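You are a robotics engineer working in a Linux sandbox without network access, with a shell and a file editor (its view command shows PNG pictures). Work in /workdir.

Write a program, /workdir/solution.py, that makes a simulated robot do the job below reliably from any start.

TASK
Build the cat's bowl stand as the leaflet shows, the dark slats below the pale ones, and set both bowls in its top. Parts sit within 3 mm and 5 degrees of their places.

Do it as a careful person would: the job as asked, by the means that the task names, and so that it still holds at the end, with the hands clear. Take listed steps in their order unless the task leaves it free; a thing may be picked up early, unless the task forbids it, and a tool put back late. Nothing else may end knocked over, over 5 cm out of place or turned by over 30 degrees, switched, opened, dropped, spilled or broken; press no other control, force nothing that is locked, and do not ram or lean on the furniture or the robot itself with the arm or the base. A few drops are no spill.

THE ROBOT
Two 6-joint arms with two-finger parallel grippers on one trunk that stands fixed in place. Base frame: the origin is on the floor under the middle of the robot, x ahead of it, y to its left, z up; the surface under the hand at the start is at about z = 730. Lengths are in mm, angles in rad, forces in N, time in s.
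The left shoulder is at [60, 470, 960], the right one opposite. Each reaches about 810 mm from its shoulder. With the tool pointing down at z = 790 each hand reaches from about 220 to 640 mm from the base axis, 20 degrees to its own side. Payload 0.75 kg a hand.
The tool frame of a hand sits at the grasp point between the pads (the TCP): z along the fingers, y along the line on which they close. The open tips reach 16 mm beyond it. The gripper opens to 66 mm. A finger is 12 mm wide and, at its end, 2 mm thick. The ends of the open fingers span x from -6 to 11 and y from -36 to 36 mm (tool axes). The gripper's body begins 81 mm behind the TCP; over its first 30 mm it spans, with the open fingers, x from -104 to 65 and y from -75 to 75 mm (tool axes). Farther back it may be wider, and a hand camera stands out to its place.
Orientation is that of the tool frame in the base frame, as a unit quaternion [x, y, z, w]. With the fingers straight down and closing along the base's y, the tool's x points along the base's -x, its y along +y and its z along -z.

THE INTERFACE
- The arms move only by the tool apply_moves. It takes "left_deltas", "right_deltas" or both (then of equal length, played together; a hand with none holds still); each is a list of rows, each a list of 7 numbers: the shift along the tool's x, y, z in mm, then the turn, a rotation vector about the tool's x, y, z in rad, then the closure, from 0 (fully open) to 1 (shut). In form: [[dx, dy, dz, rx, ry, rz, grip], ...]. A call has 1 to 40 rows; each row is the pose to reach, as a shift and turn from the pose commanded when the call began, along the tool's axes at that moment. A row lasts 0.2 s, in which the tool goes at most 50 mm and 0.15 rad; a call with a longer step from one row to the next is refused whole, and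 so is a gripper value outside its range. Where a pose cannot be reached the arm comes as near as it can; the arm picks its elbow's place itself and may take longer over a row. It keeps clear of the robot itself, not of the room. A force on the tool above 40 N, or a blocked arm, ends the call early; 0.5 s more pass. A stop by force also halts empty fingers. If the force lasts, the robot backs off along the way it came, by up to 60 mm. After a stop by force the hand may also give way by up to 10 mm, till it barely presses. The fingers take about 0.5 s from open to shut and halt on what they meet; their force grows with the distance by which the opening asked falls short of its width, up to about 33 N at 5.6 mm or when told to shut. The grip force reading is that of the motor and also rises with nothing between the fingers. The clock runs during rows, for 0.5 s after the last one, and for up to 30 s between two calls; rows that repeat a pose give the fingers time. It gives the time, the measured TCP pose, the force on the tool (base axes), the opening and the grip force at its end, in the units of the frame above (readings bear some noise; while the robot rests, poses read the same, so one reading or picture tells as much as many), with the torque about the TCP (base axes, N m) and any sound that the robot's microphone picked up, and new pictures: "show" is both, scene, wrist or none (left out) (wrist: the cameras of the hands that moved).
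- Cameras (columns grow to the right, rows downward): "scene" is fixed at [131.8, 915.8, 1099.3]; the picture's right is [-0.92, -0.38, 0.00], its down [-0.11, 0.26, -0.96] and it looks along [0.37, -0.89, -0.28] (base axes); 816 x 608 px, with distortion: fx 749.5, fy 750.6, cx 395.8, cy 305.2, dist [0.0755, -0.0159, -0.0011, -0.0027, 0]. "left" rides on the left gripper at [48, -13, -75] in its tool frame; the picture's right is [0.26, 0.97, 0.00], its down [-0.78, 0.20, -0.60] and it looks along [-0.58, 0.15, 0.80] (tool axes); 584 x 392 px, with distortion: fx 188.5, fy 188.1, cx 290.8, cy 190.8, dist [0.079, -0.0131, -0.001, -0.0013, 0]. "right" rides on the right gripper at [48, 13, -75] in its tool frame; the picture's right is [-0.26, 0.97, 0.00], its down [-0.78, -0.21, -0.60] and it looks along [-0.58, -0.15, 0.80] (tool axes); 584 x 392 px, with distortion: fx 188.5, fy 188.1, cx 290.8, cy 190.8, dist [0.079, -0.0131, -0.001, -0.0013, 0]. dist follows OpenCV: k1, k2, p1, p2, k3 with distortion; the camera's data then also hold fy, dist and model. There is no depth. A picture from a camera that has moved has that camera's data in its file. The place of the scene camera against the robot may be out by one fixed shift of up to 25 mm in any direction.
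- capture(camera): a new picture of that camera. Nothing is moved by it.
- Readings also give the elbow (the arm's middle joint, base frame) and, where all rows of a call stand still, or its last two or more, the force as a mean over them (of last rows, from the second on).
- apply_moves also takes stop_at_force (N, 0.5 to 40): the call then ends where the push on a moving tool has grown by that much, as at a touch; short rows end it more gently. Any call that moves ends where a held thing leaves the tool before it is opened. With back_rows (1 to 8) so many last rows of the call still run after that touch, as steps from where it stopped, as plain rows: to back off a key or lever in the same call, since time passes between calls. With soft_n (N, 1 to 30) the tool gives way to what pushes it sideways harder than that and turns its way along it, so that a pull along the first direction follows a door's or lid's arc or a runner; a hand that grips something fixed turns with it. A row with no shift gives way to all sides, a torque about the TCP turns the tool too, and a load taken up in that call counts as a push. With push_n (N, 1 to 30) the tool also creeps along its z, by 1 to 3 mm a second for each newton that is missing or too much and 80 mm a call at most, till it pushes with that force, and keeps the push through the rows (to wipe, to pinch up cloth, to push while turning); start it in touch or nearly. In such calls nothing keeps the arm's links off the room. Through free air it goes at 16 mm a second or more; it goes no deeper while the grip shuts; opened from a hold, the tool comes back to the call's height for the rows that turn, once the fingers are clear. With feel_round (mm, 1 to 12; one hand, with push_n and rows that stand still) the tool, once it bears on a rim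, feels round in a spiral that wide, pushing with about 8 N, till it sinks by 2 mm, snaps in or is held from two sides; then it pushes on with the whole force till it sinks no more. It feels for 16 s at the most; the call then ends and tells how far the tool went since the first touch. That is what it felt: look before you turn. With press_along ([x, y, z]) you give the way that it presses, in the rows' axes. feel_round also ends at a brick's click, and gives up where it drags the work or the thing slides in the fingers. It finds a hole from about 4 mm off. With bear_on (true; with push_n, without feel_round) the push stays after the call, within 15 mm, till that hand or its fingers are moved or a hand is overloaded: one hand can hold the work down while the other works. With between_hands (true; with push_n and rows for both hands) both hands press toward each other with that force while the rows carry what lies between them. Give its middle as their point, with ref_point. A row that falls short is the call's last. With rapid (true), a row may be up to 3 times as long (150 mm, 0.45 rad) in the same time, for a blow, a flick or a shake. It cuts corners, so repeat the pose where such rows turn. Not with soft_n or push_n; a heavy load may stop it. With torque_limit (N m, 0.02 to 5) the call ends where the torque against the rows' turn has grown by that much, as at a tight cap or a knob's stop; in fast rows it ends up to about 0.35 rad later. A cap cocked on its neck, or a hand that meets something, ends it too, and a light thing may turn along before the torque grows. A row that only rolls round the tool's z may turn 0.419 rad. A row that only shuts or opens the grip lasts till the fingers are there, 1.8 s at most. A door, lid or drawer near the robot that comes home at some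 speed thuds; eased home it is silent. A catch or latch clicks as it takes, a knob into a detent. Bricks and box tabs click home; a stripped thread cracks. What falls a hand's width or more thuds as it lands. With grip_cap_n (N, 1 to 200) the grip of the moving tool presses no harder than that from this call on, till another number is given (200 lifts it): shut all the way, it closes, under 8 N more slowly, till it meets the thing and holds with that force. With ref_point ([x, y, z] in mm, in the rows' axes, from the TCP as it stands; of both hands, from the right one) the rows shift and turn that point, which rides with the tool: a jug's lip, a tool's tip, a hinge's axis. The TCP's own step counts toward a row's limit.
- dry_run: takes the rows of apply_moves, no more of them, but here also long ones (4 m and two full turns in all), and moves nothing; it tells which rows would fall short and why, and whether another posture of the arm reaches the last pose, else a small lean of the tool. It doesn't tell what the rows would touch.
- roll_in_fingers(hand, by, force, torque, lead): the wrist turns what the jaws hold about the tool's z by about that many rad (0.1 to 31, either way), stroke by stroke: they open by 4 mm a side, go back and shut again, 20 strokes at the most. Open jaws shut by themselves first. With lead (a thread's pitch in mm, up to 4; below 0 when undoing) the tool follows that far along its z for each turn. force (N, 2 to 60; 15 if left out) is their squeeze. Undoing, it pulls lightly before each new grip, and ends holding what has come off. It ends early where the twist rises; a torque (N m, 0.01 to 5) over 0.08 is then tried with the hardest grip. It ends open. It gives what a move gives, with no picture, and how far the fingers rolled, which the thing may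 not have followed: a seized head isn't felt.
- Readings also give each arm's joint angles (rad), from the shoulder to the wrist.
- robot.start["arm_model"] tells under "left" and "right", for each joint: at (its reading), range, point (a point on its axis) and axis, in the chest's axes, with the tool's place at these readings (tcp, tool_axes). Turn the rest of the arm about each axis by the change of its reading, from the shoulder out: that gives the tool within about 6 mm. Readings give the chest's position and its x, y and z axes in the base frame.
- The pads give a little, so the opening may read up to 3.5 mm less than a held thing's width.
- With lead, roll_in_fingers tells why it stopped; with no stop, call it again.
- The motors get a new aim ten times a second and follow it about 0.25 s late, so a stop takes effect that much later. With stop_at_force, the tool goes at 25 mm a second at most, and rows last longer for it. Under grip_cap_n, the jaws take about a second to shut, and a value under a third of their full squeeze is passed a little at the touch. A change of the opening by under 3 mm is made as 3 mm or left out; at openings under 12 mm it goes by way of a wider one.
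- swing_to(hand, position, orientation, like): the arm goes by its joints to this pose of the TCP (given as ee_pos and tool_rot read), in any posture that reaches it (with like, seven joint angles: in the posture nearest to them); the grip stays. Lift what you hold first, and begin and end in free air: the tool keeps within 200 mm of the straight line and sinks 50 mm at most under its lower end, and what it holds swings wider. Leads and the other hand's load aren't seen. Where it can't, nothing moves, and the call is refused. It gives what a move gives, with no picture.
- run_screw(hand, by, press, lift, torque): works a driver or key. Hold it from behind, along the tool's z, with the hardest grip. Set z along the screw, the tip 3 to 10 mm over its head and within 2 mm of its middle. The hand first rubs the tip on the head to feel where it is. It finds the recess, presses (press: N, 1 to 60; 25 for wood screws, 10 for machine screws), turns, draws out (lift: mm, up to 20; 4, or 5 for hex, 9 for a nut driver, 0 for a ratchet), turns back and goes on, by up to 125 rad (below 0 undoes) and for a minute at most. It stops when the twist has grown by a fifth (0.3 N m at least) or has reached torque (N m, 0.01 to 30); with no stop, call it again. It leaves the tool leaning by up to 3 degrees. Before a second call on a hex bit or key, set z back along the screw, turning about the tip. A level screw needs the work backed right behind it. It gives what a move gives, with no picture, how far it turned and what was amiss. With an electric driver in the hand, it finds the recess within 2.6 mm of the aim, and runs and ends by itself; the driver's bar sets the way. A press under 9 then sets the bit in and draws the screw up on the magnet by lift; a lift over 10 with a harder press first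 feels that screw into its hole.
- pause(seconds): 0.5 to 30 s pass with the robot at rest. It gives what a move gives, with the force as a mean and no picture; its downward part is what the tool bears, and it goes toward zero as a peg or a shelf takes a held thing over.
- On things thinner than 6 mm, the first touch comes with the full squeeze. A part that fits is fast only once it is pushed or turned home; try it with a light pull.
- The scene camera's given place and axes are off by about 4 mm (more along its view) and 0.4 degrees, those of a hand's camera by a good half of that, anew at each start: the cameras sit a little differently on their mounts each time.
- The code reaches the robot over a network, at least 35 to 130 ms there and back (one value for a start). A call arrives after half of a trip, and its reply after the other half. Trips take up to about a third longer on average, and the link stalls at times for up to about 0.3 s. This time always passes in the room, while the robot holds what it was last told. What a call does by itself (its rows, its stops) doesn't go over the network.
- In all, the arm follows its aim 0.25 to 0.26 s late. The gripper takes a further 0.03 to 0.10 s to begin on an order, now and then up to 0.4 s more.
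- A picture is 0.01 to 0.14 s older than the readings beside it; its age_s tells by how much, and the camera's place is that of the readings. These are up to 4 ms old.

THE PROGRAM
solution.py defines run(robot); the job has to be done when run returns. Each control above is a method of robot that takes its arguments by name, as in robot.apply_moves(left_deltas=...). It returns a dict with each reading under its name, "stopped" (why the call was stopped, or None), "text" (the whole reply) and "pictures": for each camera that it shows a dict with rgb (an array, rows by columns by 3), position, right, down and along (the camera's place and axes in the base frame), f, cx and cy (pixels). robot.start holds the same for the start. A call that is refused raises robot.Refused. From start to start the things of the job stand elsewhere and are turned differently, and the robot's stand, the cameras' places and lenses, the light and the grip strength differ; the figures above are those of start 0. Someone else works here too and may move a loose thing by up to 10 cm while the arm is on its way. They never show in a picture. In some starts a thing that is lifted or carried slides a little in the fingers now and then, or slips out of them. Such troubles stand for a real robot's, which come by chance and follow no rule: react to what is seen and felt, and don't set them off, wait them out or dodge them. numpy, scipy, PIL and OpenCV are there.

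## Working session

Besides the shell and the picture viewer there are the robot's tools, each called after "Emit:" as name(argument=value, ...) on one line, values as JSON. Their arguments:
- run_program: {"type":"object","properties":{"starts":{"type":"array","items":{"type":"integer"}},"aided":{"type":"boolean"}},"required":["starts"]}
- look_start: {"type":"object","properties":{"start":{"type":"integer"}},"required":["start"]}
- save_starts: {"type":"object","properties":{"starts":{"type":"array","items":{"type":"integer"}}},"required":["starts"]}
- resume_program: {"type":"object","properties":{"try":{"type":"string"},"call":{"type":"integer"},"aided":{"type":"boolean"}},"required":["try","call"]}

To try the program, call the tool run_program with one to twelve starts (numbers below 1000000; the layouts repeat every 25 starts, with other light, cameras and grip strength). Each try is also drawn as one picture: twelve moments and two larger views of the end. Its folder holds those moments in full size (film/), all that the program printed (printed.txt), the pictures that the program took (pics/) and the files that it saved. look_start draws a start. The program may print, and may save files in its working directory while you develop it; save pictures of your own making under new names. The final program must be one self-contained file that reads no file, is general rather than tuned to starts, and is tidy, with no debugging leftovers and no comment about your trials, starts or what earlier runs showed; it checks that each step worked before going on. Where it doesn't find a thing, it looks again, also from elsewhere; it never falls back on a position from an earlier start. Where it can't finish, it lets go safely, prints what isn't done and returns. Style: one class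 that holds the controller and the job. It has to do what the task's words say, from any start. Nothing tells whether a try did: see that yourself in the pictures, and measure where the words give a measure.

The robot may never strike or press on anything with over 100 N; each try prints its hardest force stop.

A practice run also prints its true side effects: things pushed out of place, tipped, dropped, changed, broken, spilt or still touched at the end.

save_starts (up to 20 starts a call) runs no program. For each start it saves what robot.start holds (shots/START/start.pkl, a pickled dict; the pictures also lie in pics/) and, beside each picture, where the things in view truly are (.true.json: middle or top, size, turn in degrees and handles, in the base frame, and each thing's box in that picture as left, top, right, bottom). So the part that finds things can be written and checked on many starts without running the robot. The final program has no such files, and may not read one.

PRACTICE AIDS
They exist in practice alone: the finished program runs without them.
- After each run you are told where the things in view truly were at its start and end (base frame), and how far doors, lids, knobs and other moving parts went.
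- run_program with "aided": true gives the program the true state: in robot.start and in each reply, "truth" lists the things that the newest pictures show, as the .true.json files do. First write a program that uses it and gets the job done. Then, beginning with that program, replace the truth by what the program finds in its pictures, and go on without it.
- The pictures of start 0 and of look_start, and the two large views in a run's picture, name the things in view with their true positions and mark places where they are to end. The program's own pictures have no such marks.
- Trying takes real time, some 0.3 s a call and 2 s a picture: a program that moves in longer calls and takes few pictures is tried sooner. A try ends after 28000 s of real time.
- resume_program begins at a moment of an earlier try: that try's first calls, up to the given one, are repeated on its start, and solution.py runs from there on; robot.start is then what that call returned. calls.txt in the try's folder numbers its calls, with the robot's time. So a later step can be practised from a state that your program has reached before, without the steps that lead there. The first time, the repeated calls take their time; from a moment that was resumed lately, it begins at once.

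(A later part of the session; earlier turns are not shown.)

```bash
cd /workdir; cat dev/vis.py
```

```text
from types import SimpleNamespace as Record
import cv2
from scipy.spatial import cKDTree
from geo import *

# ---------------------------------------------------------------- shapes
# A shape has boxes (what it fills) and edges (what a camera sees of it). An edge is a
# row of its two ends and the outward normals of the two faces that meet at it.


def box(x, y, z):
    return np.array([x, y, z], float).T


def outline_edges(corners, z, side=1):
    """Edges round a level face that looks up (side 1) or down; a hole runs clockwise."""
    a = np.column_stack([corners, np.full(len(corners), z)])
    b = np.roll(a, -1, 0)
    return np.stack([a, b, np.tile(side * EZ, (len(a), 1)), unit(np.cross(b - a, EZ))], 1)


def upright_edges(corners, low, high):
    ring = outline_edges(corners, low)
    return np.stack([ring[:, 0], ring[:, 0] + (high - low) * EZ, ring[:, 3], np.roll(ring[:, 3], 1, 0)], 1)


def prism_edges(corners, low, high):
    return np.concatenate([outline_edges(corners, high), outline_edges(corners, low, -1),
                           upright_edges(corners, low, high)])


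def rectangle(x, y, at=(0, 0)):
    return np.array([[x, y], [-x, y], [-x, -y], [x, -y]]) + at


def circle(radius, at=(0, 0), count=48):
    angle = np.arange(count) * 2 * np.pi / count
    return radius * np.column_stack([np.cos(angle), np.sin(angle)]) + at


def make_shape(kind, boxes, edges, longest=30.0):
    pieces = []
    for a, b, first, second in np.concatenate(edges):
        cuts = np.linspace(a, b, int(np.ceil(np.linalg.norm(b - a) / longest)) + 1)
        pieces += [(p, q, first, second) for p, q in zip(cuts, cuts[1:])]
    boxes = np.array(boxes)
    return Record(kind=kind, boxes=boxes, edges=np.array(pieces),
                  bounds=np.array([boxes[:, 0].min(0), boxes[:, 1].max(0)]))


def board_shape(kind, x, y, z, holes=()):
    """A slab about its middle, with half sizes x, y, z and holes in its upper face."""
    return make_shape(kind, [box((-x, x), (-y, y), (-z, z))],
                      [prism_edges(rectangle(x, y), -z, z)] + [outline_edges(h[::-1], z) for h in holes])


def leg_shape(half=14.0, tenon=8.0, groove=4.6, body=32.0, end=47.0, chamfer=2.4, low=None):
    """Upright about its middle, with the grooves in its +x and +y faces."""
    section = np.array([(half, half), (groove, half), (groove, tenon), (-groove, tenon), (-groove, half),
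                        (-half, half), (-half, -half), (half, -half), (half, -groove), (tenon, -groove),
                        (tenon, groove), (half, groove)])
    square, tip, length = rectangle(tenon, tenon), rectangle(tenon - chamfer, tenon - chamfer), (-body, body)
    edges = prism_edges(section, -body, body)
    flush = np.isclose(np.abs(edges[:, :2, :2]).max((1, 2)), tenon) & (edges[:, 0, 2] == edges[:, 1, 2])
    low = end if low is None else low
    return make_shape('leg',
                      [box((-half, tenon), (-half, tenon), length), box((tenon, half), (-half, -groove), length),
                       box((-half, -groove), (tenon, half), length), box((groove, half), (groove, half), length),
                       box((-tenon, tenon), (-tenon, tenon), (chamfer - low, end - chamfer)),
                       box((chamfer - tenon, tenon - chamfer), (chamfer - tenon, tenon - chamfer), (-low, end))],
                      [edges[~flush], upright_edges(square, body, end - chamfer), upright_edges(square, chamfer - low, -body),
                       outline_edges(square, end - chamfer), outline_edges(square, chamfer - low, -1),
                       outline_edges(tip, end), outline_edges(tip, -low, -1)], longest=32.0)


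def bowl_shape(outer=57.5, inner=50.0, base=39.0, height=43.0):
    """About the middle of its rim."""
    return make_shape('steel', [box((-x, x), (-y, y), (-height, -1)) for x, y in ((base, 18), (18, base), (31, 31))],
                      [outline_edges(circle(outer), 0), outline_edges(circle(inner)[::-1], 0)])


def solid(*boxes):
    """A shape that only hides and hinders."""
    boxes = np.array([box(*b) for b in boxes])
    return Record(boxes=boxes, bounds=np.array([boxes[:, 0].min(0), boxes[:, 1].max(0)]))


def thing(shape, place, name=''):
    return Record(shape=shape, pose=place, name=name, prior=None)


# The kit, in mm. The long sides of plinth, top, rack, slats and panels run along their y.
CORNERS = rectangle(60.0, 140.0)
BOWL_HOLES = np.array([(0, -66.0), (0, 66.0)])
RACK_HOLES = np.array([(0, y) for y in (-108.0, -36.0, 36.0, 108.0)])
PLINTH = board_shape('pale', 80, 160, 10, [rectangle(8.4, 8.4, at) for at in CORNERS])
TOP = board_shape('pale', 80, 160, 8, [rectangle(8.7, 8.7, at) for at in CORNERS] +
                  [circle(52.8, at) for at in BOWL_HOLES])
RACK = board_shape('pale', 20, 135, 8, [rectangle(9.2, 9.2, at) for at in RACK_HOLES])
LEG = leg_shape()
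PALE_SLAT = board_shape('pale', 4, 130, 15)
DARK_SLAT = board_shape('dark', 4, 130, 15)
PANEL = board_shape('pale', 4, 50.2, 31)
BOWL = bowl_shape()


# ---------------------------------------------------------------- cameras

def camera_pose(picture):
    axes = np.column_stack([picture['right'], picture['down'], picture['along']])
    return pose(picture['position'], Rotation.from_matrix(axes).as_matrix())


def project(view, points):
    """Pixels of points given in the camera's frame; far outside for what it cannot see."""
    k1, k2, p1, p2, k3 = view.dist
    depth = np.maximum(points[..., 2], 1.0)
    x, y = points[..., 0] / depth, points[..., 1] / depth
    r2 = x * x + y * y
    gain = 1 + r2 * (k1 + r2 * (k2 + r2 * k3))
    u = view.f[0] * (x * gain + 2 * p1 * x * y + p2 * (r2 + 2 * x * x)) + view.centre[0]
    v = view.f[1] * (y * gain + 2 * p2 * x * y + p1 * (r2 + 2 * y * y)) + view.centre[1]
    hidden = (r2 > view.field) | (points[..., 2] < 5)
    return np.stack([np.where(hidden, -1e3, u), np.where(hidden, -1e3, v)], -1)


def pixels(view, points):
    """Pixels of points given in the world."""
    camera = view.pose @ view.mount
    return project(view, (points - camera[:3, 3]) @ camera[:3, :3])


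def sample(image, at):
    """Interpolated values at pixels (..., 2); zero outside the picture."""
    flat = at.reshape(-1, 2).astype(np.float32)
    padded = np.concatenate([flat, np.zeros((-len(flat) % 1024, 2), np.float32)]).reshape(-1, 1024, 2)
    if not len(flat):
        return np.zeros(at.shape[:-1] + image.shape[2:], image.dtype)
    values = cv2.remap(image, padded, None, cv2.INTER_LINEAR)
    return values.reshape((-1,) + image.shape[2:])[:len(flat)].reshape(at.shape[:-1] + image.shape[2:])


def make_view(picture, place, mount=np.eye(4)):
    rgb = np.asarray(picture['rgb'], np.float32)
    f, centre = (picture['f'], picture.get('fy', picture['f'])), (picture['cx'], picture['cy'])
    free = np.zeros(rgb.shape[:2], np.float32)
    free[3:-3, 3:-3] = 1
    return Record(rgb=rgb, f=f, centre=centre, dist=np.asarray(picture.get('dist', np.zeros(5)), float),
                  field=1.15 * (centre[0] ** 2 + centre[1] ** 2) / f[0] ** 2, pose=place, mount=mount, free=free,
                  prior=None, robot=[])


def blocked(eye, points, bodies, margin=0.35):
    """Which points are hidden from the eye by the bodies' boxes (shrunk by the margin)."""
    hidden = np.zeros(len(points), bool)
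    for body in bodies:
        back = inverse(body.pose)
        start = carry(back, eye[None])[0]
        way = carry(back, points) - start
        way = 1 / np.where(np.abs(way) < 1e-6, 1e-6, way)
        rows = np.flatnonzero(~hidden)
        for k, boxes in enumerate((body.shape.bounds[None], body.shape.boxes)):
            low = (boxes[:, None, 0] + margin - start) * way[rows]
            high = (boxes[:, None, 1] - margin - start) * way[rows]
            enter, leave = np.minimum(low, high).max(2), np.maximum(low, high).min(2)
            rows = rows[((enter < leave) & (enter < 1) & (leave > 0)).any(0)]
            if not len(rows):
                break
        hidden[rows] = True
    return hidden


# ---------------------------------------------------------------- edges in a picture

def edge_points(view, body, blockers=(), spacing=5.0):
    """Points on the body's visible edges, with the way across the edge in the picture."""
    camera = view.pose @ view.mount
    local = inverse(camera) @ body.pose
    eye = inverse(local)[:3, 3]
    edges = body.shape.edges
    facing = np.einsum('nij,nj->ni', edges[:, 2:], unit(eye - edges[:, 0])) > 0
    rows = np.flatnonzero(facing.any(1))
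    ends = project(view, carry(local, edges[rows, :2].reshape(-1, 3))).reshape(-1, 2, 2)
    length = np.where(ends.min((1, 2)) > -900, np.linalg.norm(ends[:, 1] - ends[:, 0], axis=1), 0)
    count = np.where(length > 2.5, np.maximum(np.round(length / spacing), 1), 0).astype(int)
    piece = np.repeat(np.arange(len(rows)), count)
    share = (np.arange(len(piece)) - np.repeat(np.cumsum(count) - count, count) + 0.5) / count[piece]
    row = rows[piece]
    along = edges[row, 1] - edges[row, 0]
    points = edges[row, 0] + share[:, None] * along
    at = project(view, carry(local, points))
    keep = sample(view.free, at) > 0.99
    keep[keep] = ~blocked(camera[:3, 3], carry(body.pose, points[keep]),
                          [body] + [b for b in blockers if b is not body] + view.robot)
    row, points, at, along, piece = row[keep], points[keep], at[keep], unit(along[keep]), piece[keep]
    tangent = unit(project(view, carry(local, points + 0.05 * along)) - at)
    across = tangent[:, ::-1] * (1, -1)
    # The way across points out of the face that is seen; of two, out of the upper one.
    up = edges[row, 2:] @ body.pose[2, :3]
    which = np.argmax(facing[row] * (2 + up), 1)
    face, other = edges[row, 2 + which], edges[row, 3 - which]
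    outward = other - face * np.sum(other * face, 1, keepdims=True)
    across *= np.where(np.sum((project(view, carry(local, points + 0.05 * outward)) - at) * across, 1) < 0, -1, 1)[:, None]
    return Record(points=points, at=at, across=across, rim=~facing[row].all(1), row=row,
                  lit=up[np.arange(len(row)), which] > 0.8, size=(length / np.maximum(count, 1))[piece])


def warmth(rgb):
    """Near 0.5 on the legs' orange wood, 0.2 on pale wood and 0 on grey."""
    return (rgb[..., 0] - 0.5 * (rgb[..., 1] + rgb[..., 2])) / (rgb[..., 0] + 25.0)


def find_steps(view, body, found, reach):
    """Add to each edge point the colour steps across it: how far off, and how strong."""
    offsets = np.arange(-reach - 2, reach + 2.1, 0.5)
    tangent = found.across[:, ::-1] * (1, -1) * np.minimum(found.size / 4, 1.4)[:, None]
    line = found.at[:, None] + offsets[:, None] * found.across[:, None]
    profile = sample(view.rgb, line[:, :, None] + np.array([-1, 0, 1])[:, None] * tangent[:, None, None]).mean(2)
    free = sample(view.free, line) > 0.99
    slope = np.zeros_like(profile)
    slope[:, 2:-2] = (profile[:, 4:] + profile[:, 3:-1] - profile[:, 1:-3] - profile[:, :-4]) / 3
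    size = np.linalg.norm(slope, axis=2)
    before, here, after = size[:, 3:-5], size[:, 4:-4], size[:, 5:-3]
    inner, outer = profile[:, :-8], profile[:, 8:]
    strength = here / (0.12 * np.maximum(inner, outer).max(2) + 6)
    peak = (here > before) & (here >= after) & free[:, :-8] & free[:, 8:] & (strength > 0.3)
    if body.shape.kind == 'pale':
        peak &= ~found.lit[:, None] | (slope[:, 4:-4].sum(2) < 0)
    if body.shape.kind == 'leg':
        peak &= (warmth(inner) > 0.2) & (found.rim[:, None] | (warmth(outer) > 0.2))
    strength = np.where(peak, np.tanh(strength / 1.5), 0)
    offset = offsets[4:-4] + 0.25 * (before - after) / np.minimum(before - 2 * here + after, -1e-6)
    best = np.argsort(-strength / (1 + np.abs(offsets[4:-4]) / reach), 1)[:, :4]
    found.offset = np.where(np.take_along_axis(peak, best, 1), np.take_along_axis(offset, best, 1), 0)
    found.strength = np.take_along_axis(strength, best, 1)
    return found


def crowded(found):
    """Edge points with another, parallel edge too near to be told apart."""
    out = np.zeros(len(found.at), bool)
    i, j = cKDTree(found.at).query_pairs(4.5, output_type='ndarray').T
    apart = np.abs(np.sum((found.at[i] - found.at[j]) * found.across[i], 1))
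    near = (np.abs(np.sum(found.across[i] * found.across[j], 1)) > 0.9) & (apart < 2.0) & (apart > 0.4) & \
        (found.row[i] != found.row[j])
    out[i[near]] = out[j[near]] = True
    return out


def spread(shift, angle):
    """Information matrix of a pose known to about shift (mm) and angle (degrees)."""
    return np.diag(np.concatenate([np.broadcast_to(shift, 3), rad(np.broadcast_to(angle, 3))]) ** -2.0)


def fit(views, bodies, loose, blockers=(), ties=(), reaches=(6, 3, 2)):
    """Move the loose views and bodies until the bodies' edges lie on the pictures' edges.

    Each loose thing is drawn to its prior (pose, information). A tie (view, body, pose,
    information) draws a body to a pose in that view's frame. Returns the covariance, and
    leaves in each body its support: per view, the points tried and the points that agree.
    """
    slot = {id(item): slice(6 * k, 6 * k + 6) for k, item in enumerate(loose)}
    blockers = list(bodies) + [b for b in blockers if not any(b is other for other in bodies)]
    for reach in reaches:
        pairs = [(view, body, find_steps(view, body, edge_points(view, body, blockers), reach))
                 for view in views for body in bodies]
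        for view, body, found in pairs:
            found.weight = np.where(crowded(found), 0.2, 1.0) * np.minimum(found.size / 5, 1)
        for width in np.maximum(reach * np.array([0.6, 0.45, 0.3, 0.22, 0.22]), 0.5):
            normal, pull = np.zeros((6 * len(loose),) * 2), np.zeros(6 * len(loose))

            def add(parts, weight, error):
                parts = [(slot[id(item)], slope) for item, slope in parts if id(item) in slot]
                for rows, slope in parts:
                    weighted = slope.T * weight if weight.ndim == 1 else slope.T @ weight
                    pull[rows] += weighted @ error
                    for columns, other in parts:
                        normal[rows, columns] += weighted @ other

            for item in loose:
                if item.prior is not None:
                    add([(item, np.eye(6))], item.prior[1], gap(item.prior[0], item.pose))
            for view, body, held, information in ties:
                back = np.kron(np.eye(2), view.pose[:3, :3].T)
                lever = np.eye(6)
                lever[:3, 3:] = -skew(body.pose[:3, 3] - view.pose[:3, 3])
                add([(body, back), (view, -back @ lever)], information, gap(held, inverse(view.pose) @ body.pose))
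            for view, body, found in pairs:
                world = carry(body.pose, found.points)
                moved = np.sum((pixels(view, world + np.vstack([np.zeros(3), 0.01 * np.eye(3)])[:, None]) - found.at)
                               * found.across, -1)
                slope = np.clip((moved[1:] - moved[0]).T / 0.01, -20, 20)
                errors = found.offset - moved[0][:, None]
                belief = found.strength * np.exp(-0.5 * (errors / width) ** 2)
                total = belief.sum(1)
                found.error = (belief * errors).sum(1) / np.maximum(total, 1e-9)
                found.agree = total / (total + 0.25)
                found.slopes = [(body, np.hstack([slope, np.cross(world - body.pose[:3, 3], slope)])),
                                (view, -np.hstack([slope, np.cross(world - view.pose[:3, 3], slope)]))]
                add(found.slopes, found.weight * found.agree / width ** 2, found.error)
            step = np.linalg.solve(normal, pull) if loose else ()
            for item in loose:
                item.pose = nudge(item.pose, step[slot[id(item)]])
    for body in bodies:
        body.found = [found for _, b, found in pairs if b is body]
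        body.support = np.array([(f.weight.sum(), f.weight @ f.agree) for f in body.found])
    return np.linalg.inv(normal) if loose else None


# ---------------------------------------------------------------- searching

def edge_distances(view):
    """For 16 ways from bright to dark, each pixel's distance to the nearest such edge."""
    if not hasattr(view, 'distances'):
        smooth = np.sqrt(cv2.GaussianBlur(view.rgb, (0, 0), 0.8) + 10) * 16
        dx, dy = (cv2.Sobel(smooth, cv2.CV_32F, *order) for order in ((1, 0), (0, 1)))
        edge = (cv2.Canny(dx.astype(np.int16), dy.astype(np.int16), 30, 55, L2gradient=True) > 0) & (view.free > 0)
        way = np.arctan2(-dy.sum(2), -dx.sum(2)) * 8 / np.pi
        view.distances = np.stack([
            np.minimum(4 * cv2.distanceTransform((~(edge & (np.abs((way - k + 8) % 16 - 8) < 1))).astype(np.uint8),
                                                 cv2.DIST_L2, 3), 255).astype(np.uint8) for k in range(16)])
    return view.distances


def match(view, local, points, outward, signed, width):
    """How near points lie to the picture's edges, for many poses (local: body in camera).

    outward is a step from each point along its edge, with the face on its left in the
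    picture. Returns a closeness from 0 to 1 and whether the point is in the picture.
    """
    distances = edge_distances(view)
    local = local.astype(np.float32)
    at = project(view, carry(local, points.astype(np.float32)))
    way = project(view, carry(local, (points + outward).astype(np.float32))) - at
    bins = np.round(np.arctan2(-way[..., 0], way[..., 1]) * 8 / np.pi).astype(int) % 16
    u = np.clip(at[..., 0] + 0.5, 0, view.free.shape[1] - 1).astype(int)
    v = np.clip(at[..., 1] + 0.5, 0, view.free.shape[0] - 1).astype(int)
    distance = np.minimum(distances[bins, v, u], np.where(signed, 255, distances[bins ^ 8, v, u]))
    seen = view.free[v, u] > 0
    return seen / (1 + (distance / np.float32(4 * width)) ** 2), seen


def template(view, body, blockers=(), most=160):
    """The body's visible edge points, as match takes them."""
    found = edge_points(view, body, blockers)
    rows = np.unique(np.linspace(0, len(found.at) - 1, min(most, len(found.at))).astype(int))
    points, ends = found.points[rows], body.shape.edges[found.row[rows]]
    along = 0.5 * unit(ends[:, 1] - ends[:, 0])
    way = pixels(view, carry(body.pose, points + along)) - found.at[rows]
    along *= np.sign(np.sum(way[:, ::-1] * (1, -1) * found.across[rows], 1))[:, None]
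    return points, along, found.lit[rows] & (body.shape.kind == 'pale')


def anneal(score, covariance, widths, count=600):
    """The step with the best score(steps, width), by sampling ever nearer to the best ones."""
    random = np.random.default_rng(0)
    information = np.linalg.pinv(covariance)
    best = random.multivariate_normal(np.zeros(len(covariance)), covariance, count, method='eigh')
    best[0] = 0
    for width in widths:
        scatter = np.cov(best.T) * 0.4 + covariance * 1e-4
        steps = np.vstack([best, best[random.integers(len(best), size=count)] +
                           random.multivariate_normal(np.zeros(len(covariance)), scatter, count, method='eigh')])
        scores = score(steps, width) - 0.5 * np.einsum('ni,ij,nj->n', steps, information, steps)
        best = steps[np.argsort(-scores)[:count // 15]]
    return best[0]


def aim(view, bodies, covariance, widths=(8, 6, 5, 4, 3, 2.5, 2, 1.5)):
    """Roughly find the pose of a view, near where it is believed to be, from known bodies."""
    parts = [(body, template(view, body, bodies, 120)) for body in bodies]
    points = np.vstack([carry(body.pose, part[0]) for body, part in parts])
    along = np.vstack([part[1] @ body.pose[:3, :3].T for body, part in parts])
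    signed = np.concatenate([part[2] for _, part in parts])

    def score(steps, width):
        near, seen = match(view, inverse(nudge(view.pose, steps) @ view.mount), points, along, signed, width)
        return np.sum(near + 0.35 * ~seen, 1)

    if len(points):
        view.pose = nudge(view.pose, anneal(score, covariance, widths))


def sweep(views, shape, height, area, yaws, count, cell=2.5, width=2.0):
    """The likeliest poses of a shape whose upper face lies level at this height, best first."""
    xs, ys = np.arange(*area[0], cell), np.arange(*area[1], cell)
    grid = np.stack(np.meshgrid(xs, ys, [height], indexing='ij'), -1).reshape(-1, 3).astype(np.float32)
    near, seen = np.zeros((16, len(grid)), np.float32), np.zeros(len(grid), np.float32)
    for view in views:
        at = pixels(view, grid)
        rows = np.flatnonzero(sample(view.free, at) > 0.99)
        at = at[rows]
        dx, dy = (pixels(view, grid[rows] + way) - at for way in (EX, EY))
        u, v = np.round(at).astype(int).T
        sharp = np.minimum(np.sqrt(np.abs(dx[:, 0] * dy[:, 1] - dx[:, 1] * dy[:, 0])), 1)
        for k in range(16):
            way = np.cos(k * np.pi / 8) * dx + np.sin(k * np.pi / 8) * dy
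            bins = np.round(np.arctan2(way[:, 0], -way[:, 1]) * 8 / np.pi).astype(int) % 16
            distance = edge_distances(view)[bins, v, u]
            if shape.kind != 'pale':
                distance = np.minimum(distance, edge_distances(view)[bins ^ 8, v, u])
            near[k, rows] += sharp / (1 + (distance / (4 * width)) ** 2)
        seen[rows] += sharp
    pad = int(np.linalg.norm(shape.bounds[1]) / cell) + 2
    near = np.pad((near / (seen + 0.2)).reshape(16, len(xs), len(ys)), ((0, 0), (pad, pad), (pad, pad)))
    level = shape.edges[:, :2, 2].max()
    edges = shape.edges[(shape.edges[:, :2, 2] > level - 0.1).all(1)]
    along = edges[:, 1] - edges[:, 0]
    points = np.vstack([edges[:, 0] + share * along for share in (0.25, 0.75)])
    along = np.vstack([along, along])
    weights = np.sqrt(np.linalg.norm(along, axis=1))
    best, best_yaw = np.zeros((len(xs), len(ys)), np.float32), np.zeros((len(xs), len(ys)))
    for yaw in yaws:
        cells = np.round(carry(spin(EZ, yaw), points)[:, :2] / cell).astype(int) + pad
        bins = np.round((np.arctan2(along[:, 1], along[:, 0]) + yaw) * 8 / np.pi).astype(int) % 16
        total = np.zeros_like(best)
        for (i, j), k, weight in zip(cells, bins, (weights / weights.sum()).astype(np.float32)):
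            total += weight * near[k, i:i + len(xs), j:j + len(ys)]
        best_yaw[total > best] = yaw
        best = np.maximum(best, total)
    peaks = np.argwhere(best >= cv2.dilate(best, np.ones((9, 9), np.uint8)))
    peaks = peaks[np.argsort(-best[tuple(peaks.T)])[:count]]
    return [pose([xs[i], ys[j], height - level]) @ spin(EZ, best_yaw[i, j]) for i, j in peaks]


def seek(views, body, covariance, blockers=(), widths=(5, 4, 3, 2.5, 2, 1.5), count=400):
    """Roughly move a body, within the covariance, to where the views show its edges."""
    parts = [(view, template(view, body, blockers, 90)) for view in views]

    def score(steps, width):
        poses, total = nudge(body.pose, steps), np.zeros(len(steps))
        for view, part in parts:
            if len(part[0]):
                near, seen = match(view, inverse(view.pose @ view.mount) @ poses, *part, width)
                total += np.sum(near + 0.35 * ~seen, 1)
        return total

    body.pose = nudge(body.pose, anneal(score, covariance, widths, count))


def agreement(body):
    """The share of the body's visible edges that the last fit found in the pictures."""
    tried, agreed = body.support.sum(0)
    return agreed / (tried + 3)


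# ---------------------------------------------------------------- the gripper
# Sections of a finger: z, then its span in x and (outward from the pad) in y.

FINGER = np.array([(16, -3, 10, 0, 3), (-42, -19, 22, 5, 21), (-49, -21, 30, 6, 25), (-56, -23, 31, 7, 28),
                   (-61, -17, 23, 7, 27), (-81, -17, 23, 7, 27)], float)


def mask_fingers(view, opening, margin=2.0):
    """Mark the pixels that the hand's own fingers may cover as not free."""
    height, width = view.free.shape
    matrix = np.array([[view.f[0], 0, view.centre[0]], [0, view.f[1], view.centre[1]], [0, 0, 1]])
    grid = np.stack(np.meshgrid(np.arange(0, width + 8, 8.0), np.arange(0, height + 8, 8.0)), -1)
    rays = cv2.undistortPoints(grid.reshape(-1, 1, 2), matrix, view.dist).reshape(grid.shape).astype(np.float32)
    rays = sample(rays, np.stack(np.meshgrid(np.arange(width), np.arange(height)), -1) / 8)
    canvas = np.ones((1000, 1000), np.float32)
    for side in (-1, 1):
        for pair in zip(FINGER, FINGER[1:]):
            corners = np.array([(x, side * (opening / 2 + y), z + margin * (z > 0))
                                for z, x0, x1, y0, y1 in pair
                                for x in (x0 - margin, x1 + margin) for y in (y0 - margin, y1 + margin)])
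            local = carry(inverse(view.mount), corners)
            flat = local[:, :2] / np.maximum(local[:, 2:], 4) * 200 + 500
            cv2.fillConvexPoly(canvas, cv2.convexHull(np.round(flat).astype(np.int32)), 0)
    view.free *= sample(canvas, rays * 200 + 500) > 0.99


# Rail, the box on one side, the hand camera on the other, and the housing up to the wrist.
PALM = solid(((-28, 34), (-75, 75), (-111, -81)), ((-104, -28), (-28, 28), (-140, -81)),
             ((34, 65), (-27, 27), (-100, -66)), ((-32, 42), (-45, 45), (-225, -111)))
LINK = solid(((-45, 45), (-45, 45), (-30, 330)))
COLUMN = solid(((-90, 90), (-90, 90), (-300, 20)))


def finger_shape(opening):
    """Both fingers as stacks of boxes."""
    boxes = []
    cuts = np.array([16, 8, 0, -12, -26, -42, -81])
    for high, low in zip(cuts, cuts[1:]):
        x0, x1, y0, y1 = (np.interp(-max(low + 2, -56), -FINGER[:, 0], FINGER[:, k]) for k in range(1, 5))
        boxes += [((x0, x1), sorted(side * (opening / 2 + np.array([y0 / 2, y1]))), (low, high)) for side in (-1, 1)]
    return solid(*boxes)
```

```bash
cd /workdir; cat dev/job.py; cat dev/rig.py; cat dev/dbg.py; cat dev/t8.py
```

```text
from vis import *

WIDEST = 66.0
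BENCH = 730.0
LONGEST_SPAN = 596.0
# How far the errors of an arm's readings may go: joint zeros (rad), the shoulder's place (mm),
# the camera's place on the hand (mm, rad), and what is left over at one posture (mm, rad).
ARM_ERRORS = np.array([0.035] * 6 + [12.0] * 3 + [1.5] * 3 + [0.004] * 3 + [0.5] * 3 + [0.002] * 3)


class StandBuilder:
    """Builds the cat's bowl stand: sees, plans and moves."""

    def __init__(self, robot):
        self.robot = robot
        self.arms = {name: self.make_arm(name, side) for name, side in (('left', 1), ('right', -1))}
        self.read(robot.start)
        self.scene_pose = camera_pose(robot.start['pictures']['scene'])
        self.plinth = self.rack = None
        self.parts = []

    # ------------------------------------------------------------ the arms and their errors

    def make_arm(self, name, side):
        start = self.robot.start
        model = start['arm_model'][name]
        points, (low, high) = np.array(model['point']), np.array(model['range'])[[0, 1, 3, 4, 5, 6]].T
        arm = Record(name=name, side=side, shoulder=points[1] + start['chest position'],
                     upper=np.linalg.norm(points[3] - points[1]), fore=np.linalg.norm(points[5] - points[3]),
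                     tool=np.linalg.norm(model['tcp'] - points[5]),
                     errors=np.zeros(len(ARM_ERRORS)), doubt=np.diag(ARM_ERRORS ** 2), travelled=0.0,
                     trim=np.zeros((2, 6)), command=None, grip=0.0, held=None, q=None)
        arm.given_mount = inverse(self.reading(start, name)) @ camera_pose(start['pictures'][name])
        zero = (joints_for(arm, self.reading(start, name))[0] - np.array(model['at'])[[0, 1, 3, 4, 5, 6]]) * \
            [0, 1, 1, 0, 1, 0]
        arm.limits = np.array([low + zero + 0.12, high + zero - 0.12])
        return arm

    @staticmethod
    def reading(reply, name):
        return pose(reply[name + '_ee_pos'], Rotation.from_quat(reply[name + '_tool_rot']).as_matrix())

    def read(self, reply):
        for name, arm in self.arms.items():
            self.set_joints(arm, self.reading(reply, name))
            arm.opening, arm.force = reply[name + '_opening'], np.array(reply[name + '_wrist_force'])
        return reply

    @staticmethod
    def set_joints(arm, tool):
        q = joints_for(arm, tool)[0]
        arm.travelled += 0 if arm.q is None else np.abs(q - arm.q).max()
        arm.q = q

    @staticmethod
    def true_tool(arm, q=None, errors=None):
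        """Where the tool truly is at these motor angles."""
        q, errors = arm.q if q is None else q, arm.errors if errors is None else errors
        return nudge(shifted(tool_pose(arm, q + errors[..., :6]), errors[..., 6:9]), errors[..., 15:])

    @staticmethod
    def true_mount(arm, errors=None):
        return nudge(arm.given_mount, (arm.errors if errors is None else errors)[..., 9:15])

    @staticmethod
    def motor_angles(arm, tool):
        """The motor angles that truly bring the tool to these poses, and the wrist's span."""
        q, span = joints_for(arm, shifted(nudge(tool, -arm.errors[15:]), -arm.errors[6:9]))
        return q - arm.errors[:6], span

    def reachable(self, arm, tool):
        q, span = self.motor_angles(arm, tool)
        return (span < LONGEST_SPAN) & (q[..., 4] > 0.3) & ((q > arm.limits[0]) & (q < arm.limits[1])).all(-1)

    def links(self, arm, q=None):
        """The arm's links, as things that hide and hinder."""
        q = arm.q if q is None else q
        frames, tool = shifted(link_poses(arm, q + arm.errors[:6]), arm.errors[6:9]), self.true_tool(arm, q)
        return [thing(PALM, tool), thing(finger_shape(arm.opening), tool), thing(LINK, frames[2]),
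                thing(LINK, frames[1]), thing(COLUMN, frames[0])]

    def expect(self, view):
        """Put a hand's view where the arm's known errors place it, with the doubt that is left."""
        arm = view.arm
        fade = np.where(np.arange(len(ARM_ERRORS)) < 15, 1, np.exp(-arm.travelled / 0.3))
        arm.errors = arm.errors * fade
        arm.doubt = arm.doubt * np.outer(fade, fade) + np.diag((1 - fade ** 2) * ARM_ERRORS ** 2)
        arm.travelled = 0.0
        view.pose, view.mount = self.true_tool(arm, view.q), self.true_mount(arm)
        probes = arm.errors + 0.01 * np.diag(ARM_ERRORS)
        moved = self.true_tool(arm, view.q, probes) @ self.true_mount(arm, probes) @ inverse(view.mount)
        view.slope = gap(moved, view.pose).T / (0.01 * ARM_ERRORS)
        view.doubt = view.slope @ arm.doubt @ view.slope.T + np.linalg.inv(spread(0.25, 0.07))
        view.prior = (view.pose, np.linalg.inv(view.doubt))

    def learn(self, view, covariance):
        """Update the arm's errors from where a picture turned out to be taken."""
        arm = view.arm
        gain = arm.doubt @ view.slope.T @ view.prior[1]
        arm.errors = arm.errors + gain @ gap(view.pose, view.prior[0])
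        arm.doubt = arm.doubt - gain @ (view.doubt - covariance) @ gain.T

    # ------------------------------------------------------------ moving

    def lag(self, arm, q):
        """How far the joints rest from their command after moving up and after moving down."""
        reach = arm.upper * np.sin(q[1]) + arm.fore * np.sin(q[1] + q[2])
        sag = np.array([0, 0.052 * reach - 4.7, 8.0, 0, 0, 0]) / 1000
        friction = np.array([2.7, 0.031 * reach, 6.0, 2.4, 4.3, 3.0]) / 1000
        return np.array([sag - friction, sag + friction]) + arm.trim

    def send(self, arm, commands, grips=None):
        """Command these joint angles, one row each. Returns whether all rows ran."""
        poses = []
        for tool in tool_pose(arm, np.array(commands)):
            last = poses[-1] if poses else arm.command
            step = gap(tool, last)
            pieces = int(max(np.linalg.norm(step[:3]) / 48, np.linalg.norm(step[3:]) / 0.14)) + 1
            poses += [nudge(last, step * (k + 1) / pieces) for k in range(pieces)]
        grips = [arm.grip] * len(poses) if grips is None else grips
        for first in range(0, len(poses), 40):
            steps = inverse(arm.command) @ np.array(poses[first:first + 40])
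            rows = np.column_stack([steps[:, :3, 3], turn_of(steps), grips[first:first + 40]])
            reply = self.read(self.robot.apply_moves(**{arm.name + '_deltas': rows.tolist()}))
            arm.command = poses[first + len(rows) - 1]
            if reply['stopped']:
                arm.command = tool_pose(arm, arm.q - self.lag(arm, arm.q).mean(0))
                arm.in_step = False
                return False
        return True

    def follow(self, arm, path, free=True):
        """Take the joints through these angles, leading each one by its sag and friction."""
        command, last = joints_for(arm, arm.command)[0], arm.q
        up, down = self.lag(arm, last)
        slack = np.clip((last - command - up) / np.maximum(down - up, 1e-3), 0, 1)
        commands, still = [], np.ones(6, bool)
        for q in path:
            slack = np.clip(slack - (q - last) / 0.001, 0, 1)
            still &= np.abs(q - arm.q) < 2e-4
            up, down = self.lag(arm, q)
            commands.append(np.where(still, command, q - up - slack * (down - up)))
            last = q
        done = self.send(arm, commands)
        if done and free:
            miss = np.clip(arm.q - last, -0.02, 0.02) * ~still
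            arm.trim += 0.6 * miss * np.array([(slack == 0) + 0.3 * (slack == 1), (slack == 1) + 0.3 * (slack == 0)])
        return done

    def line(self, arm, goal, pace):
        """Joint angles along the straight way to a tool pose, at about pace mm a row."""
        start = self.true_tool(arm)
        step = gap(goal, start)
        rows = int(max(np.linalg.norm(step[:3]), 200 * np.linalg.norm(step[3:])) / pace) + 2
        share = np.sin(np.linspace(0, np.pi / 2, rows + 1)[1:]) ** 2
        return self.motor_angles(arm, nudge(start, np.outer(share, step)))[0]

    def glide(self, arm, goal, pace=12.0, free=True):
        return self.follow(arm, self.line(arm, goal, pace), free)

    def swing(self, arm, goal):
        """Go by the joints, in free air; this also makes the commanded pose known."""
        q = self.motor_angles(arm, goal)[0]
        command = tool_pose(arm, q - self.lag(arm, q).mean(0))
        self.read(self.robot.swing_to(hand=arm.name, position=command[:3, 3].tolist(),
                                      orientation=Rotation.from_matrix(command[:3, :3]).as_quat().tolist()))
        arm.command, arm.in_step = command, True

    def arc(self, arm, start, goal):
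        """Joint angles of a smooth move by the joints."""
        tools = tool_pose(arm, np.linspace(start, goal, 12))
        steps = gap(tools[1:], tools[:-1])
        rows = int(np.maximum(np.linalg.norm(steps[:, :3], axis=1) / 28, np.linalg.norm(steps[:, 3:], axis=1) / 0.09).sum()) + 2
        share = np.linspace(0, 1, rows + 1)[1:]
        return start + np.outer(share - 0.6 * np.sin(2 * np.pi * share) / (2 * np.pi), goal - start)

    def set_grip(self, arm, opening):
        arm.grip = float(np.clip(1 - opening / WIDEST, 0, 1))
        self.send(arm, [joints_for(arm, arm.command)[0]])

    # ------------------------------------------------------------ seeing

    def picture(self, name):
        picture = self.robot.capture(camera=name)['pictures'][name]
        arm = self.arms.get(name)
        if arm is None:
            view = make_view(picture, self.scene_pose)
        else:
            self.set_joints(arm, camera_pose(picture) @ inverse(arm.given_mount))
            view = make_view(picture, self.true_tool(arm), self.true_mount(arm))
            view.q = arm.q
            mask_fingers(view, arm.opening)
        view.arm = arm
        view.robot = [link for other in self.arms.values() if other is not arm for link in self.links(other)]
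        return view
"""Development wrapper: logs calls and replies (pictures as PNG bytes), and replays them."""
import pickle, copy, cv2, numpy as np
def pack(r):
    r=dict(r)
    if r.get('pictures'):
        r['pictures']={k:{**p,'rgb':cv2.imencode('.png',np.asarray(p['rgb']),[cv2.IMWRITE_PNG_COMPRESSION,1])[1].tobytes()} for k,p in r['pictures'].items()}
    return r
def unpack(r):
    r=dict(r)
    if r.get('pictures'):
        r['pictures']={k:{**p,'rgb':cv2.imdecode(np.frombuffer(p['rgb'],np.uint8),1)} for k,p in r['pictures'].items()}
    return r
class Logged:
    def __init__(s,robot):
        s._r=robot; s.start=robot.start; s.Refused=robot.Refused; s._f=open('calls.pkl','wb'); s.n=0; s.last=robot.start
        pickle.dump(('start',{},pack(robot.start)),s._f)
    def __getattr__(s,name):
        def call(**k):
            try: r=getattr(s._r,name)(**k)
            except s.Refused as e:
                pickle.dump((name,k,str(e)),s._f); s._f.flush(); raise
            s.n+=1; s.last=r
            pickle.dump((name,k,pack(r)),s._f); s._f.flush(); return r
        return call
def read_log(d):
    L=[]
    with open(d+'/calls.pkl','rb') as f:
        while True:
            try: L.append(pickle.load(f))
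            except EOFError: return L
class End(BaseException): pass
class Replay:
    class Refused(Exception): pass
    def __init__(s,d,stop=None):
        s.L=read_log(d); s.start=unpack(s.L[0][2]); s.n=0; s.stop=stop; s.last=s.start
    def __getattr__(s,name):
        def call(**k):
            if s.n+1>=len(s.L) or s.n==s.stop: raise End()
            s.n+=1; nm,kk,r=s.L[s.n]
            if nm!=name or (name=='capture' and kk!=k): raise End(f'diverged at {s.n}: {nm} vs {name}')
            if isinstance(r,str): raise s.Refused(r)
            s.last=r
            return unpack(r)
        return call
from vis import *
import pickle
def draw(view,bodies,scale=2,crop=None,blockers=None,k=None):
    im=np.clip(view.rgb,0,255).astype(np.uint8)[...,::-1].copy()
    im[view.free<0.5]=im[view.free<0.5]//2+np.array([60,0,0],np.uint8)
    im=cv2.resize(im,None,fx=scale,fy=scale,interpolation=cv2.INTER_CUBIC)
    for b in bodies:
        f=find_steps(view,b,edge_points(view,b,bodies if blockers is None else blockers,spacing=4),2)
        ok=((np.abs(f.offset)<0.7)*f.strength).max(1)>0 if len(f.at) else []
        for p,n,o in zip(f.at,f.across,ok):
            t=n[::-1]*(1,-1)*1.2
            a=((p-t+.5)*scale-.5)*16; c=((p+t+.5)*scale-.5)*16
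            cv2.line(im,tuple(int(x) for x in a),tuple(int(x) for x in c),(0,200,0) if o else (255,0,255),1,cv2.LINE_AA,4)
    if crop is not None:
        im=im[int(crop[1]*scale):int(crop[3]*scale),int(crop[0]*scale):int(crop[2]*scale)]
    return im
def sheet(ims,cols,out='/workdir/v/a.png'):
    h=max(i.shape[0] for i in ims); w=max(i.shape[1] for i in ims)
    M=np.zeros((h*((len(ims)+cols-1)//cols),w*cols,3),np.uint8)
    for k,i in enumerate(ims): M[k//cols*h:k//cols*h+i.shape[0],k%cols*w:k%cols*w+i.shape[1]]=i
    cv2.imwrite(out,M)
np.set_printoptions(precision=2,suppress=True,linewidth=200)
import sys,time,json; sys.path.insert(0,'dev')
from dbg import *
from job import *
for s in range(25):
    st=pickle.load(open(f'shots/{s}/start.pkl','rb'))
    b=StandBuilder(Record(start=st))
    p=st['pictures']['scene']; v=make_view(p,camera_pose(p)); v.robot=[l for a in b.arms.values() for l in b.links(a)]
    t=time.time(); res=[]
    for h in (750,765,780):
        for T in sweep([v],PLINTH,h,((300,750),(-250,400)),rad(np.arange(-90,90,3)),2,cell=4,width=3):
            o=thing(PLINTH,T); S=spread([8,8,8],[.3,.3,2]); o.prior=(T,S)
            seek([v],o,np.linalg.inv(S)); fit([v],[o],[o]); res.append((round(agreement(o),2),o.pose[:3,3].round(),round(np.degrees(turn_of(o.pose)[2]),1)))
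    tr=[t for t in json.load(open(f'shots/{s}/pics/000_scene.true.json'))['things'] if 'plinth' in t['name']][0]['centre']
    res.sort(key=lambda r:-r[0])
    print(s,round(time.time()-t,1),[(float(a),(p-tr).astype(int).tolist(),float(y)) for a,p,y in (res[0],res[1],res[-1])])
```

```bash
cd /workdir; cat solution.py; ls shots/0 shots/0/pics; cat shots/0/pics/000_scene.true.json | head -c 5000
```

```text
import pickle, sys
sys.path.insert(0, '/workdir/dev')
from geo import *
from types import SimpleNamespace as NS

def run(robot):
    log = []
    rng = np.random.default_rng(1)
    arms = {h: NS(shoulder=np.array([60, s * 470, 960.]), upper=305.94, fore=300., tool=199.8) for h, s in (('left', 1), ('right', -1))}
    cmd = {}
    grip = {'left': 0., 'right': 0.}
    def rec(tag, r, **k):
        log.append((tag, r, k)); return r
    rec('start', robot.start)
    def go(hand, T):
        r = robot.swing_to(hand=hand, position=T[:3, 3].tolist(), orientation=Rotation.from_matrix(T[:3, :3]).as_quat().tolist())
        cmd[hand] = T
        return rec('swing', r, hand=hand, T=T)
    def mv(hand, Ts, tag='mv', **k):
        rows = []
        for T in Ts:
            D = inverse(cmd[hand]) @ T
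            rows.append([*D[:3, 3], *turn_of(D), grip[hand]])
        r = robot.apply_moves(**{hand + '_deltas': [[float(x) for x in r] for r in rows]}, **k)
        cmd[hand] = Ts[-1]
        return rec(tag, r, hand=hand, T=Ts[-1])
    go('right', tool_at([330, -400, 1000]))
    for h, s in (('left', 1), ('right', -1)):
        for T in (tool_at([330, s * 400, 920], 0, 0), tool_at([420, s * 250, 920], 0, rad(10)), tool_at([590, s * 130, 900], 0, rad(40)), tool_at([500, s * 200, 890], 0, 0)):
            go(h, T)
            q0, _ = joints_for(arms[h], T)
            for sg in ((1, 1), (1, -1), (-1, -1), (-1, 1)):
                d = np.array([sg[1] * .02, sg[0] * .04, sg[1] * .04, sg[0] * .03, sg[1] * .03, sg[0] * .03])
                mv(h, [tool_pose(arms[h], q0 - d * k) for k in (.5, 1)] + [tool_pose(arms[h], q0 - d * k) for k in (1, .75, .5, .25, 0)], 'dir')
        for n in (1,) * 8 + (4,) * 8:
            mv(h, [cmd[h]] * n, 'hold')
        if h == 'left':
            grip[h] = 1.
            for T in (tool_at([520, 150, 800], 0, rad(10)), tool_at([600, 130, 800], rad(-20), rad(40))):
                go(h, shifted(T, [0, 0, 40]))
                mv(h, [shifted(T, [0, 0, 30 - 10 * k]) for k in range(4)])
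                for k in list(range(1, 13)) + list(range(10, 1, -2)):
                    r = mv(h, [shifted(T, [0, 0, -3 * k])], 'push')
                mv(h, [shifted(T, [0, 0, 20])])
                r = rec('stop', robot.apply_moves(left_deltas=[[*(T[:3, :3].T @ [0, 0, -10. * k]), 0, 0, 0, 1] for k in range(1, 7)], stop_at_force=6), hand=h, T=T)
                print(r['stopped'])
                rec('after', robot.apply_moves(left_deltas=[[0, 0, 0, 0, 0, 0, 1]]), hand=h, T=T)
                rec('after', robot.apply_moves(left_deltas=[[*(T[:3, :3].T @ [0, 0, 10. * k]), 0, 0, 0, 1] for k in range(1, 5)]), hand=h, T=T)
        go(h, tool_at([330, s * 400, 1000]))
    pickle.dump(log, open('log.pkl', 'wb'))
shots/0:
pics
start.pkl

shots/0/pics:
000_left.json
000_left.png
000_left.true.json
000_right.json
000_right.png
000_right.true.json
000_scene.json
000_scene.png
000_scene.true.json
{"time_s": 0.0, "things": [{"name": "grooved leg", "centre": [363.0, 1.0, 789.0], "size": [28.0, 28.0, 94.0], "yaw": 160.0, "tilt": 0, "foot_top_z": [742.0, 836.0], "box": [488, 303, 519, 374]}, {"name": "grooved leg", "centre": [451.0, 145.0, 756.0], "size": [28.0, 28.0, 94.0], "yaw": -173.0, "tilt": 90, "foot_top_z": [742.0, 770.0], "box": [379, 373, 415, 417]}, {"name": "grooved leg", "centre": [355.0, 85.0, 789.0], "size": [28.0, 28.0, 94.0], "yaw": -116.0, "tilt": 0, "foot_top_z": [742.0, 836.0], "box": [474, 322, 509, 401]}, {"name": "grooved leg", "centre": [448.0, -105.0, 756.0], "size": [28.0, 28.0, 94.0], "yaw": 70.0, "tilt": 90, "foot_top_z": [742.0, 770.0], "box": [437, 318, 483, 346]}, {"name": "dark side slat", "centre": [515.0, -140.0, 758.0], "size": [261.0, 8.0, 32.0], "yaw": 0.0, "tilt": 11, "foot_top_z": [742.0, 774.0], "box": [352, 302, 489, 326]}, {"name": "dark side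 slat", "centre": [515.0, -206.0, 758.0], "size": [261.0, 8.0, 32.0], "yaw": 0.0, "tilt": 0, "foot_top_z": [742.0, 774.0], "box": [369, 292, 523, 328]}, {"name": "pale side slat", "centre": [515.0, -172.0, 758.0], "size": [261.0, 8.0, 32.0], "yaw": 0.0, "tilt": 0, "foot_top_z": [742.0, 774.0], "box": [361, 297, 518, 317]}, {"name": "pale side slat", "centre": [515.0, -240.0, 758.0], "size": [261.0, 8.0, 32.0], "yaw": 0.0, "tilt": 0, "foot_top_z": [742.0, 774.0], "box": [377, 287, 528, 322]}, {"name": "end panel", "centre": [435.0, 480.0, 774.0], "size": [101.0, 8.0, 63.0], "yaw": 0.0, "tilt": 0, "foot_top_z": [742.0, 805.0], "box": [189, 484, 313, 590]}, {"name": "end panel", "centre": [575.0, 480.0, 774.0], "size": [101.0, 8.0, 63.0], "yaw": 0.0, "tilt": 0, "foot_top_z": [742.0, 805.0], "box": [48, 453, 161, 550]}, {"name": "stand top", "centre": [520.0, 360.0, 768.0], "size": [320.0, 160.0, 16.0], "yaw": 0.0, "tilt": 0, "foot_top_z": [760.0, 776.0], "box": [44, 392, 432, 546]}, {"name": "cat bowl", "centre": [418.0, -364.0, 763.0], "size": [117.0, 114.0, 43.0], "yaw": -62.0, "tilt": 0, "foot_top_z": [742.0, 785.0], "box": [491, 270, 559, 306]}, {"name": "cat bowl", "centre": [590.0, -323.0, 763.0], "size": [117.0, 114.0, 43.0], "yaw": -90.0, "tilt": 0, "foot_top_z": [742.0, 785.0], "box": [392, 268, 457, 295]}, {"name": "stand plinth", "centre": [560.0, 62.0, 753.0], "size": [320.0, 160.0, 23.0], "yaw": -90.0, "tilt": 0, "foot_top_z": [742.0, 765.0], "box": [224, 315, 441, 425]}, {"name": "bowl stand job board", "centre": [595.0, 62.0, 745.0], "size": [900.0, 540.0, 30.0], "yaw": -90.0, "tilt": 0, "foot_top_z": [730.0, 760.0], "box": [-36, 277, 581, 625]}]}
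```

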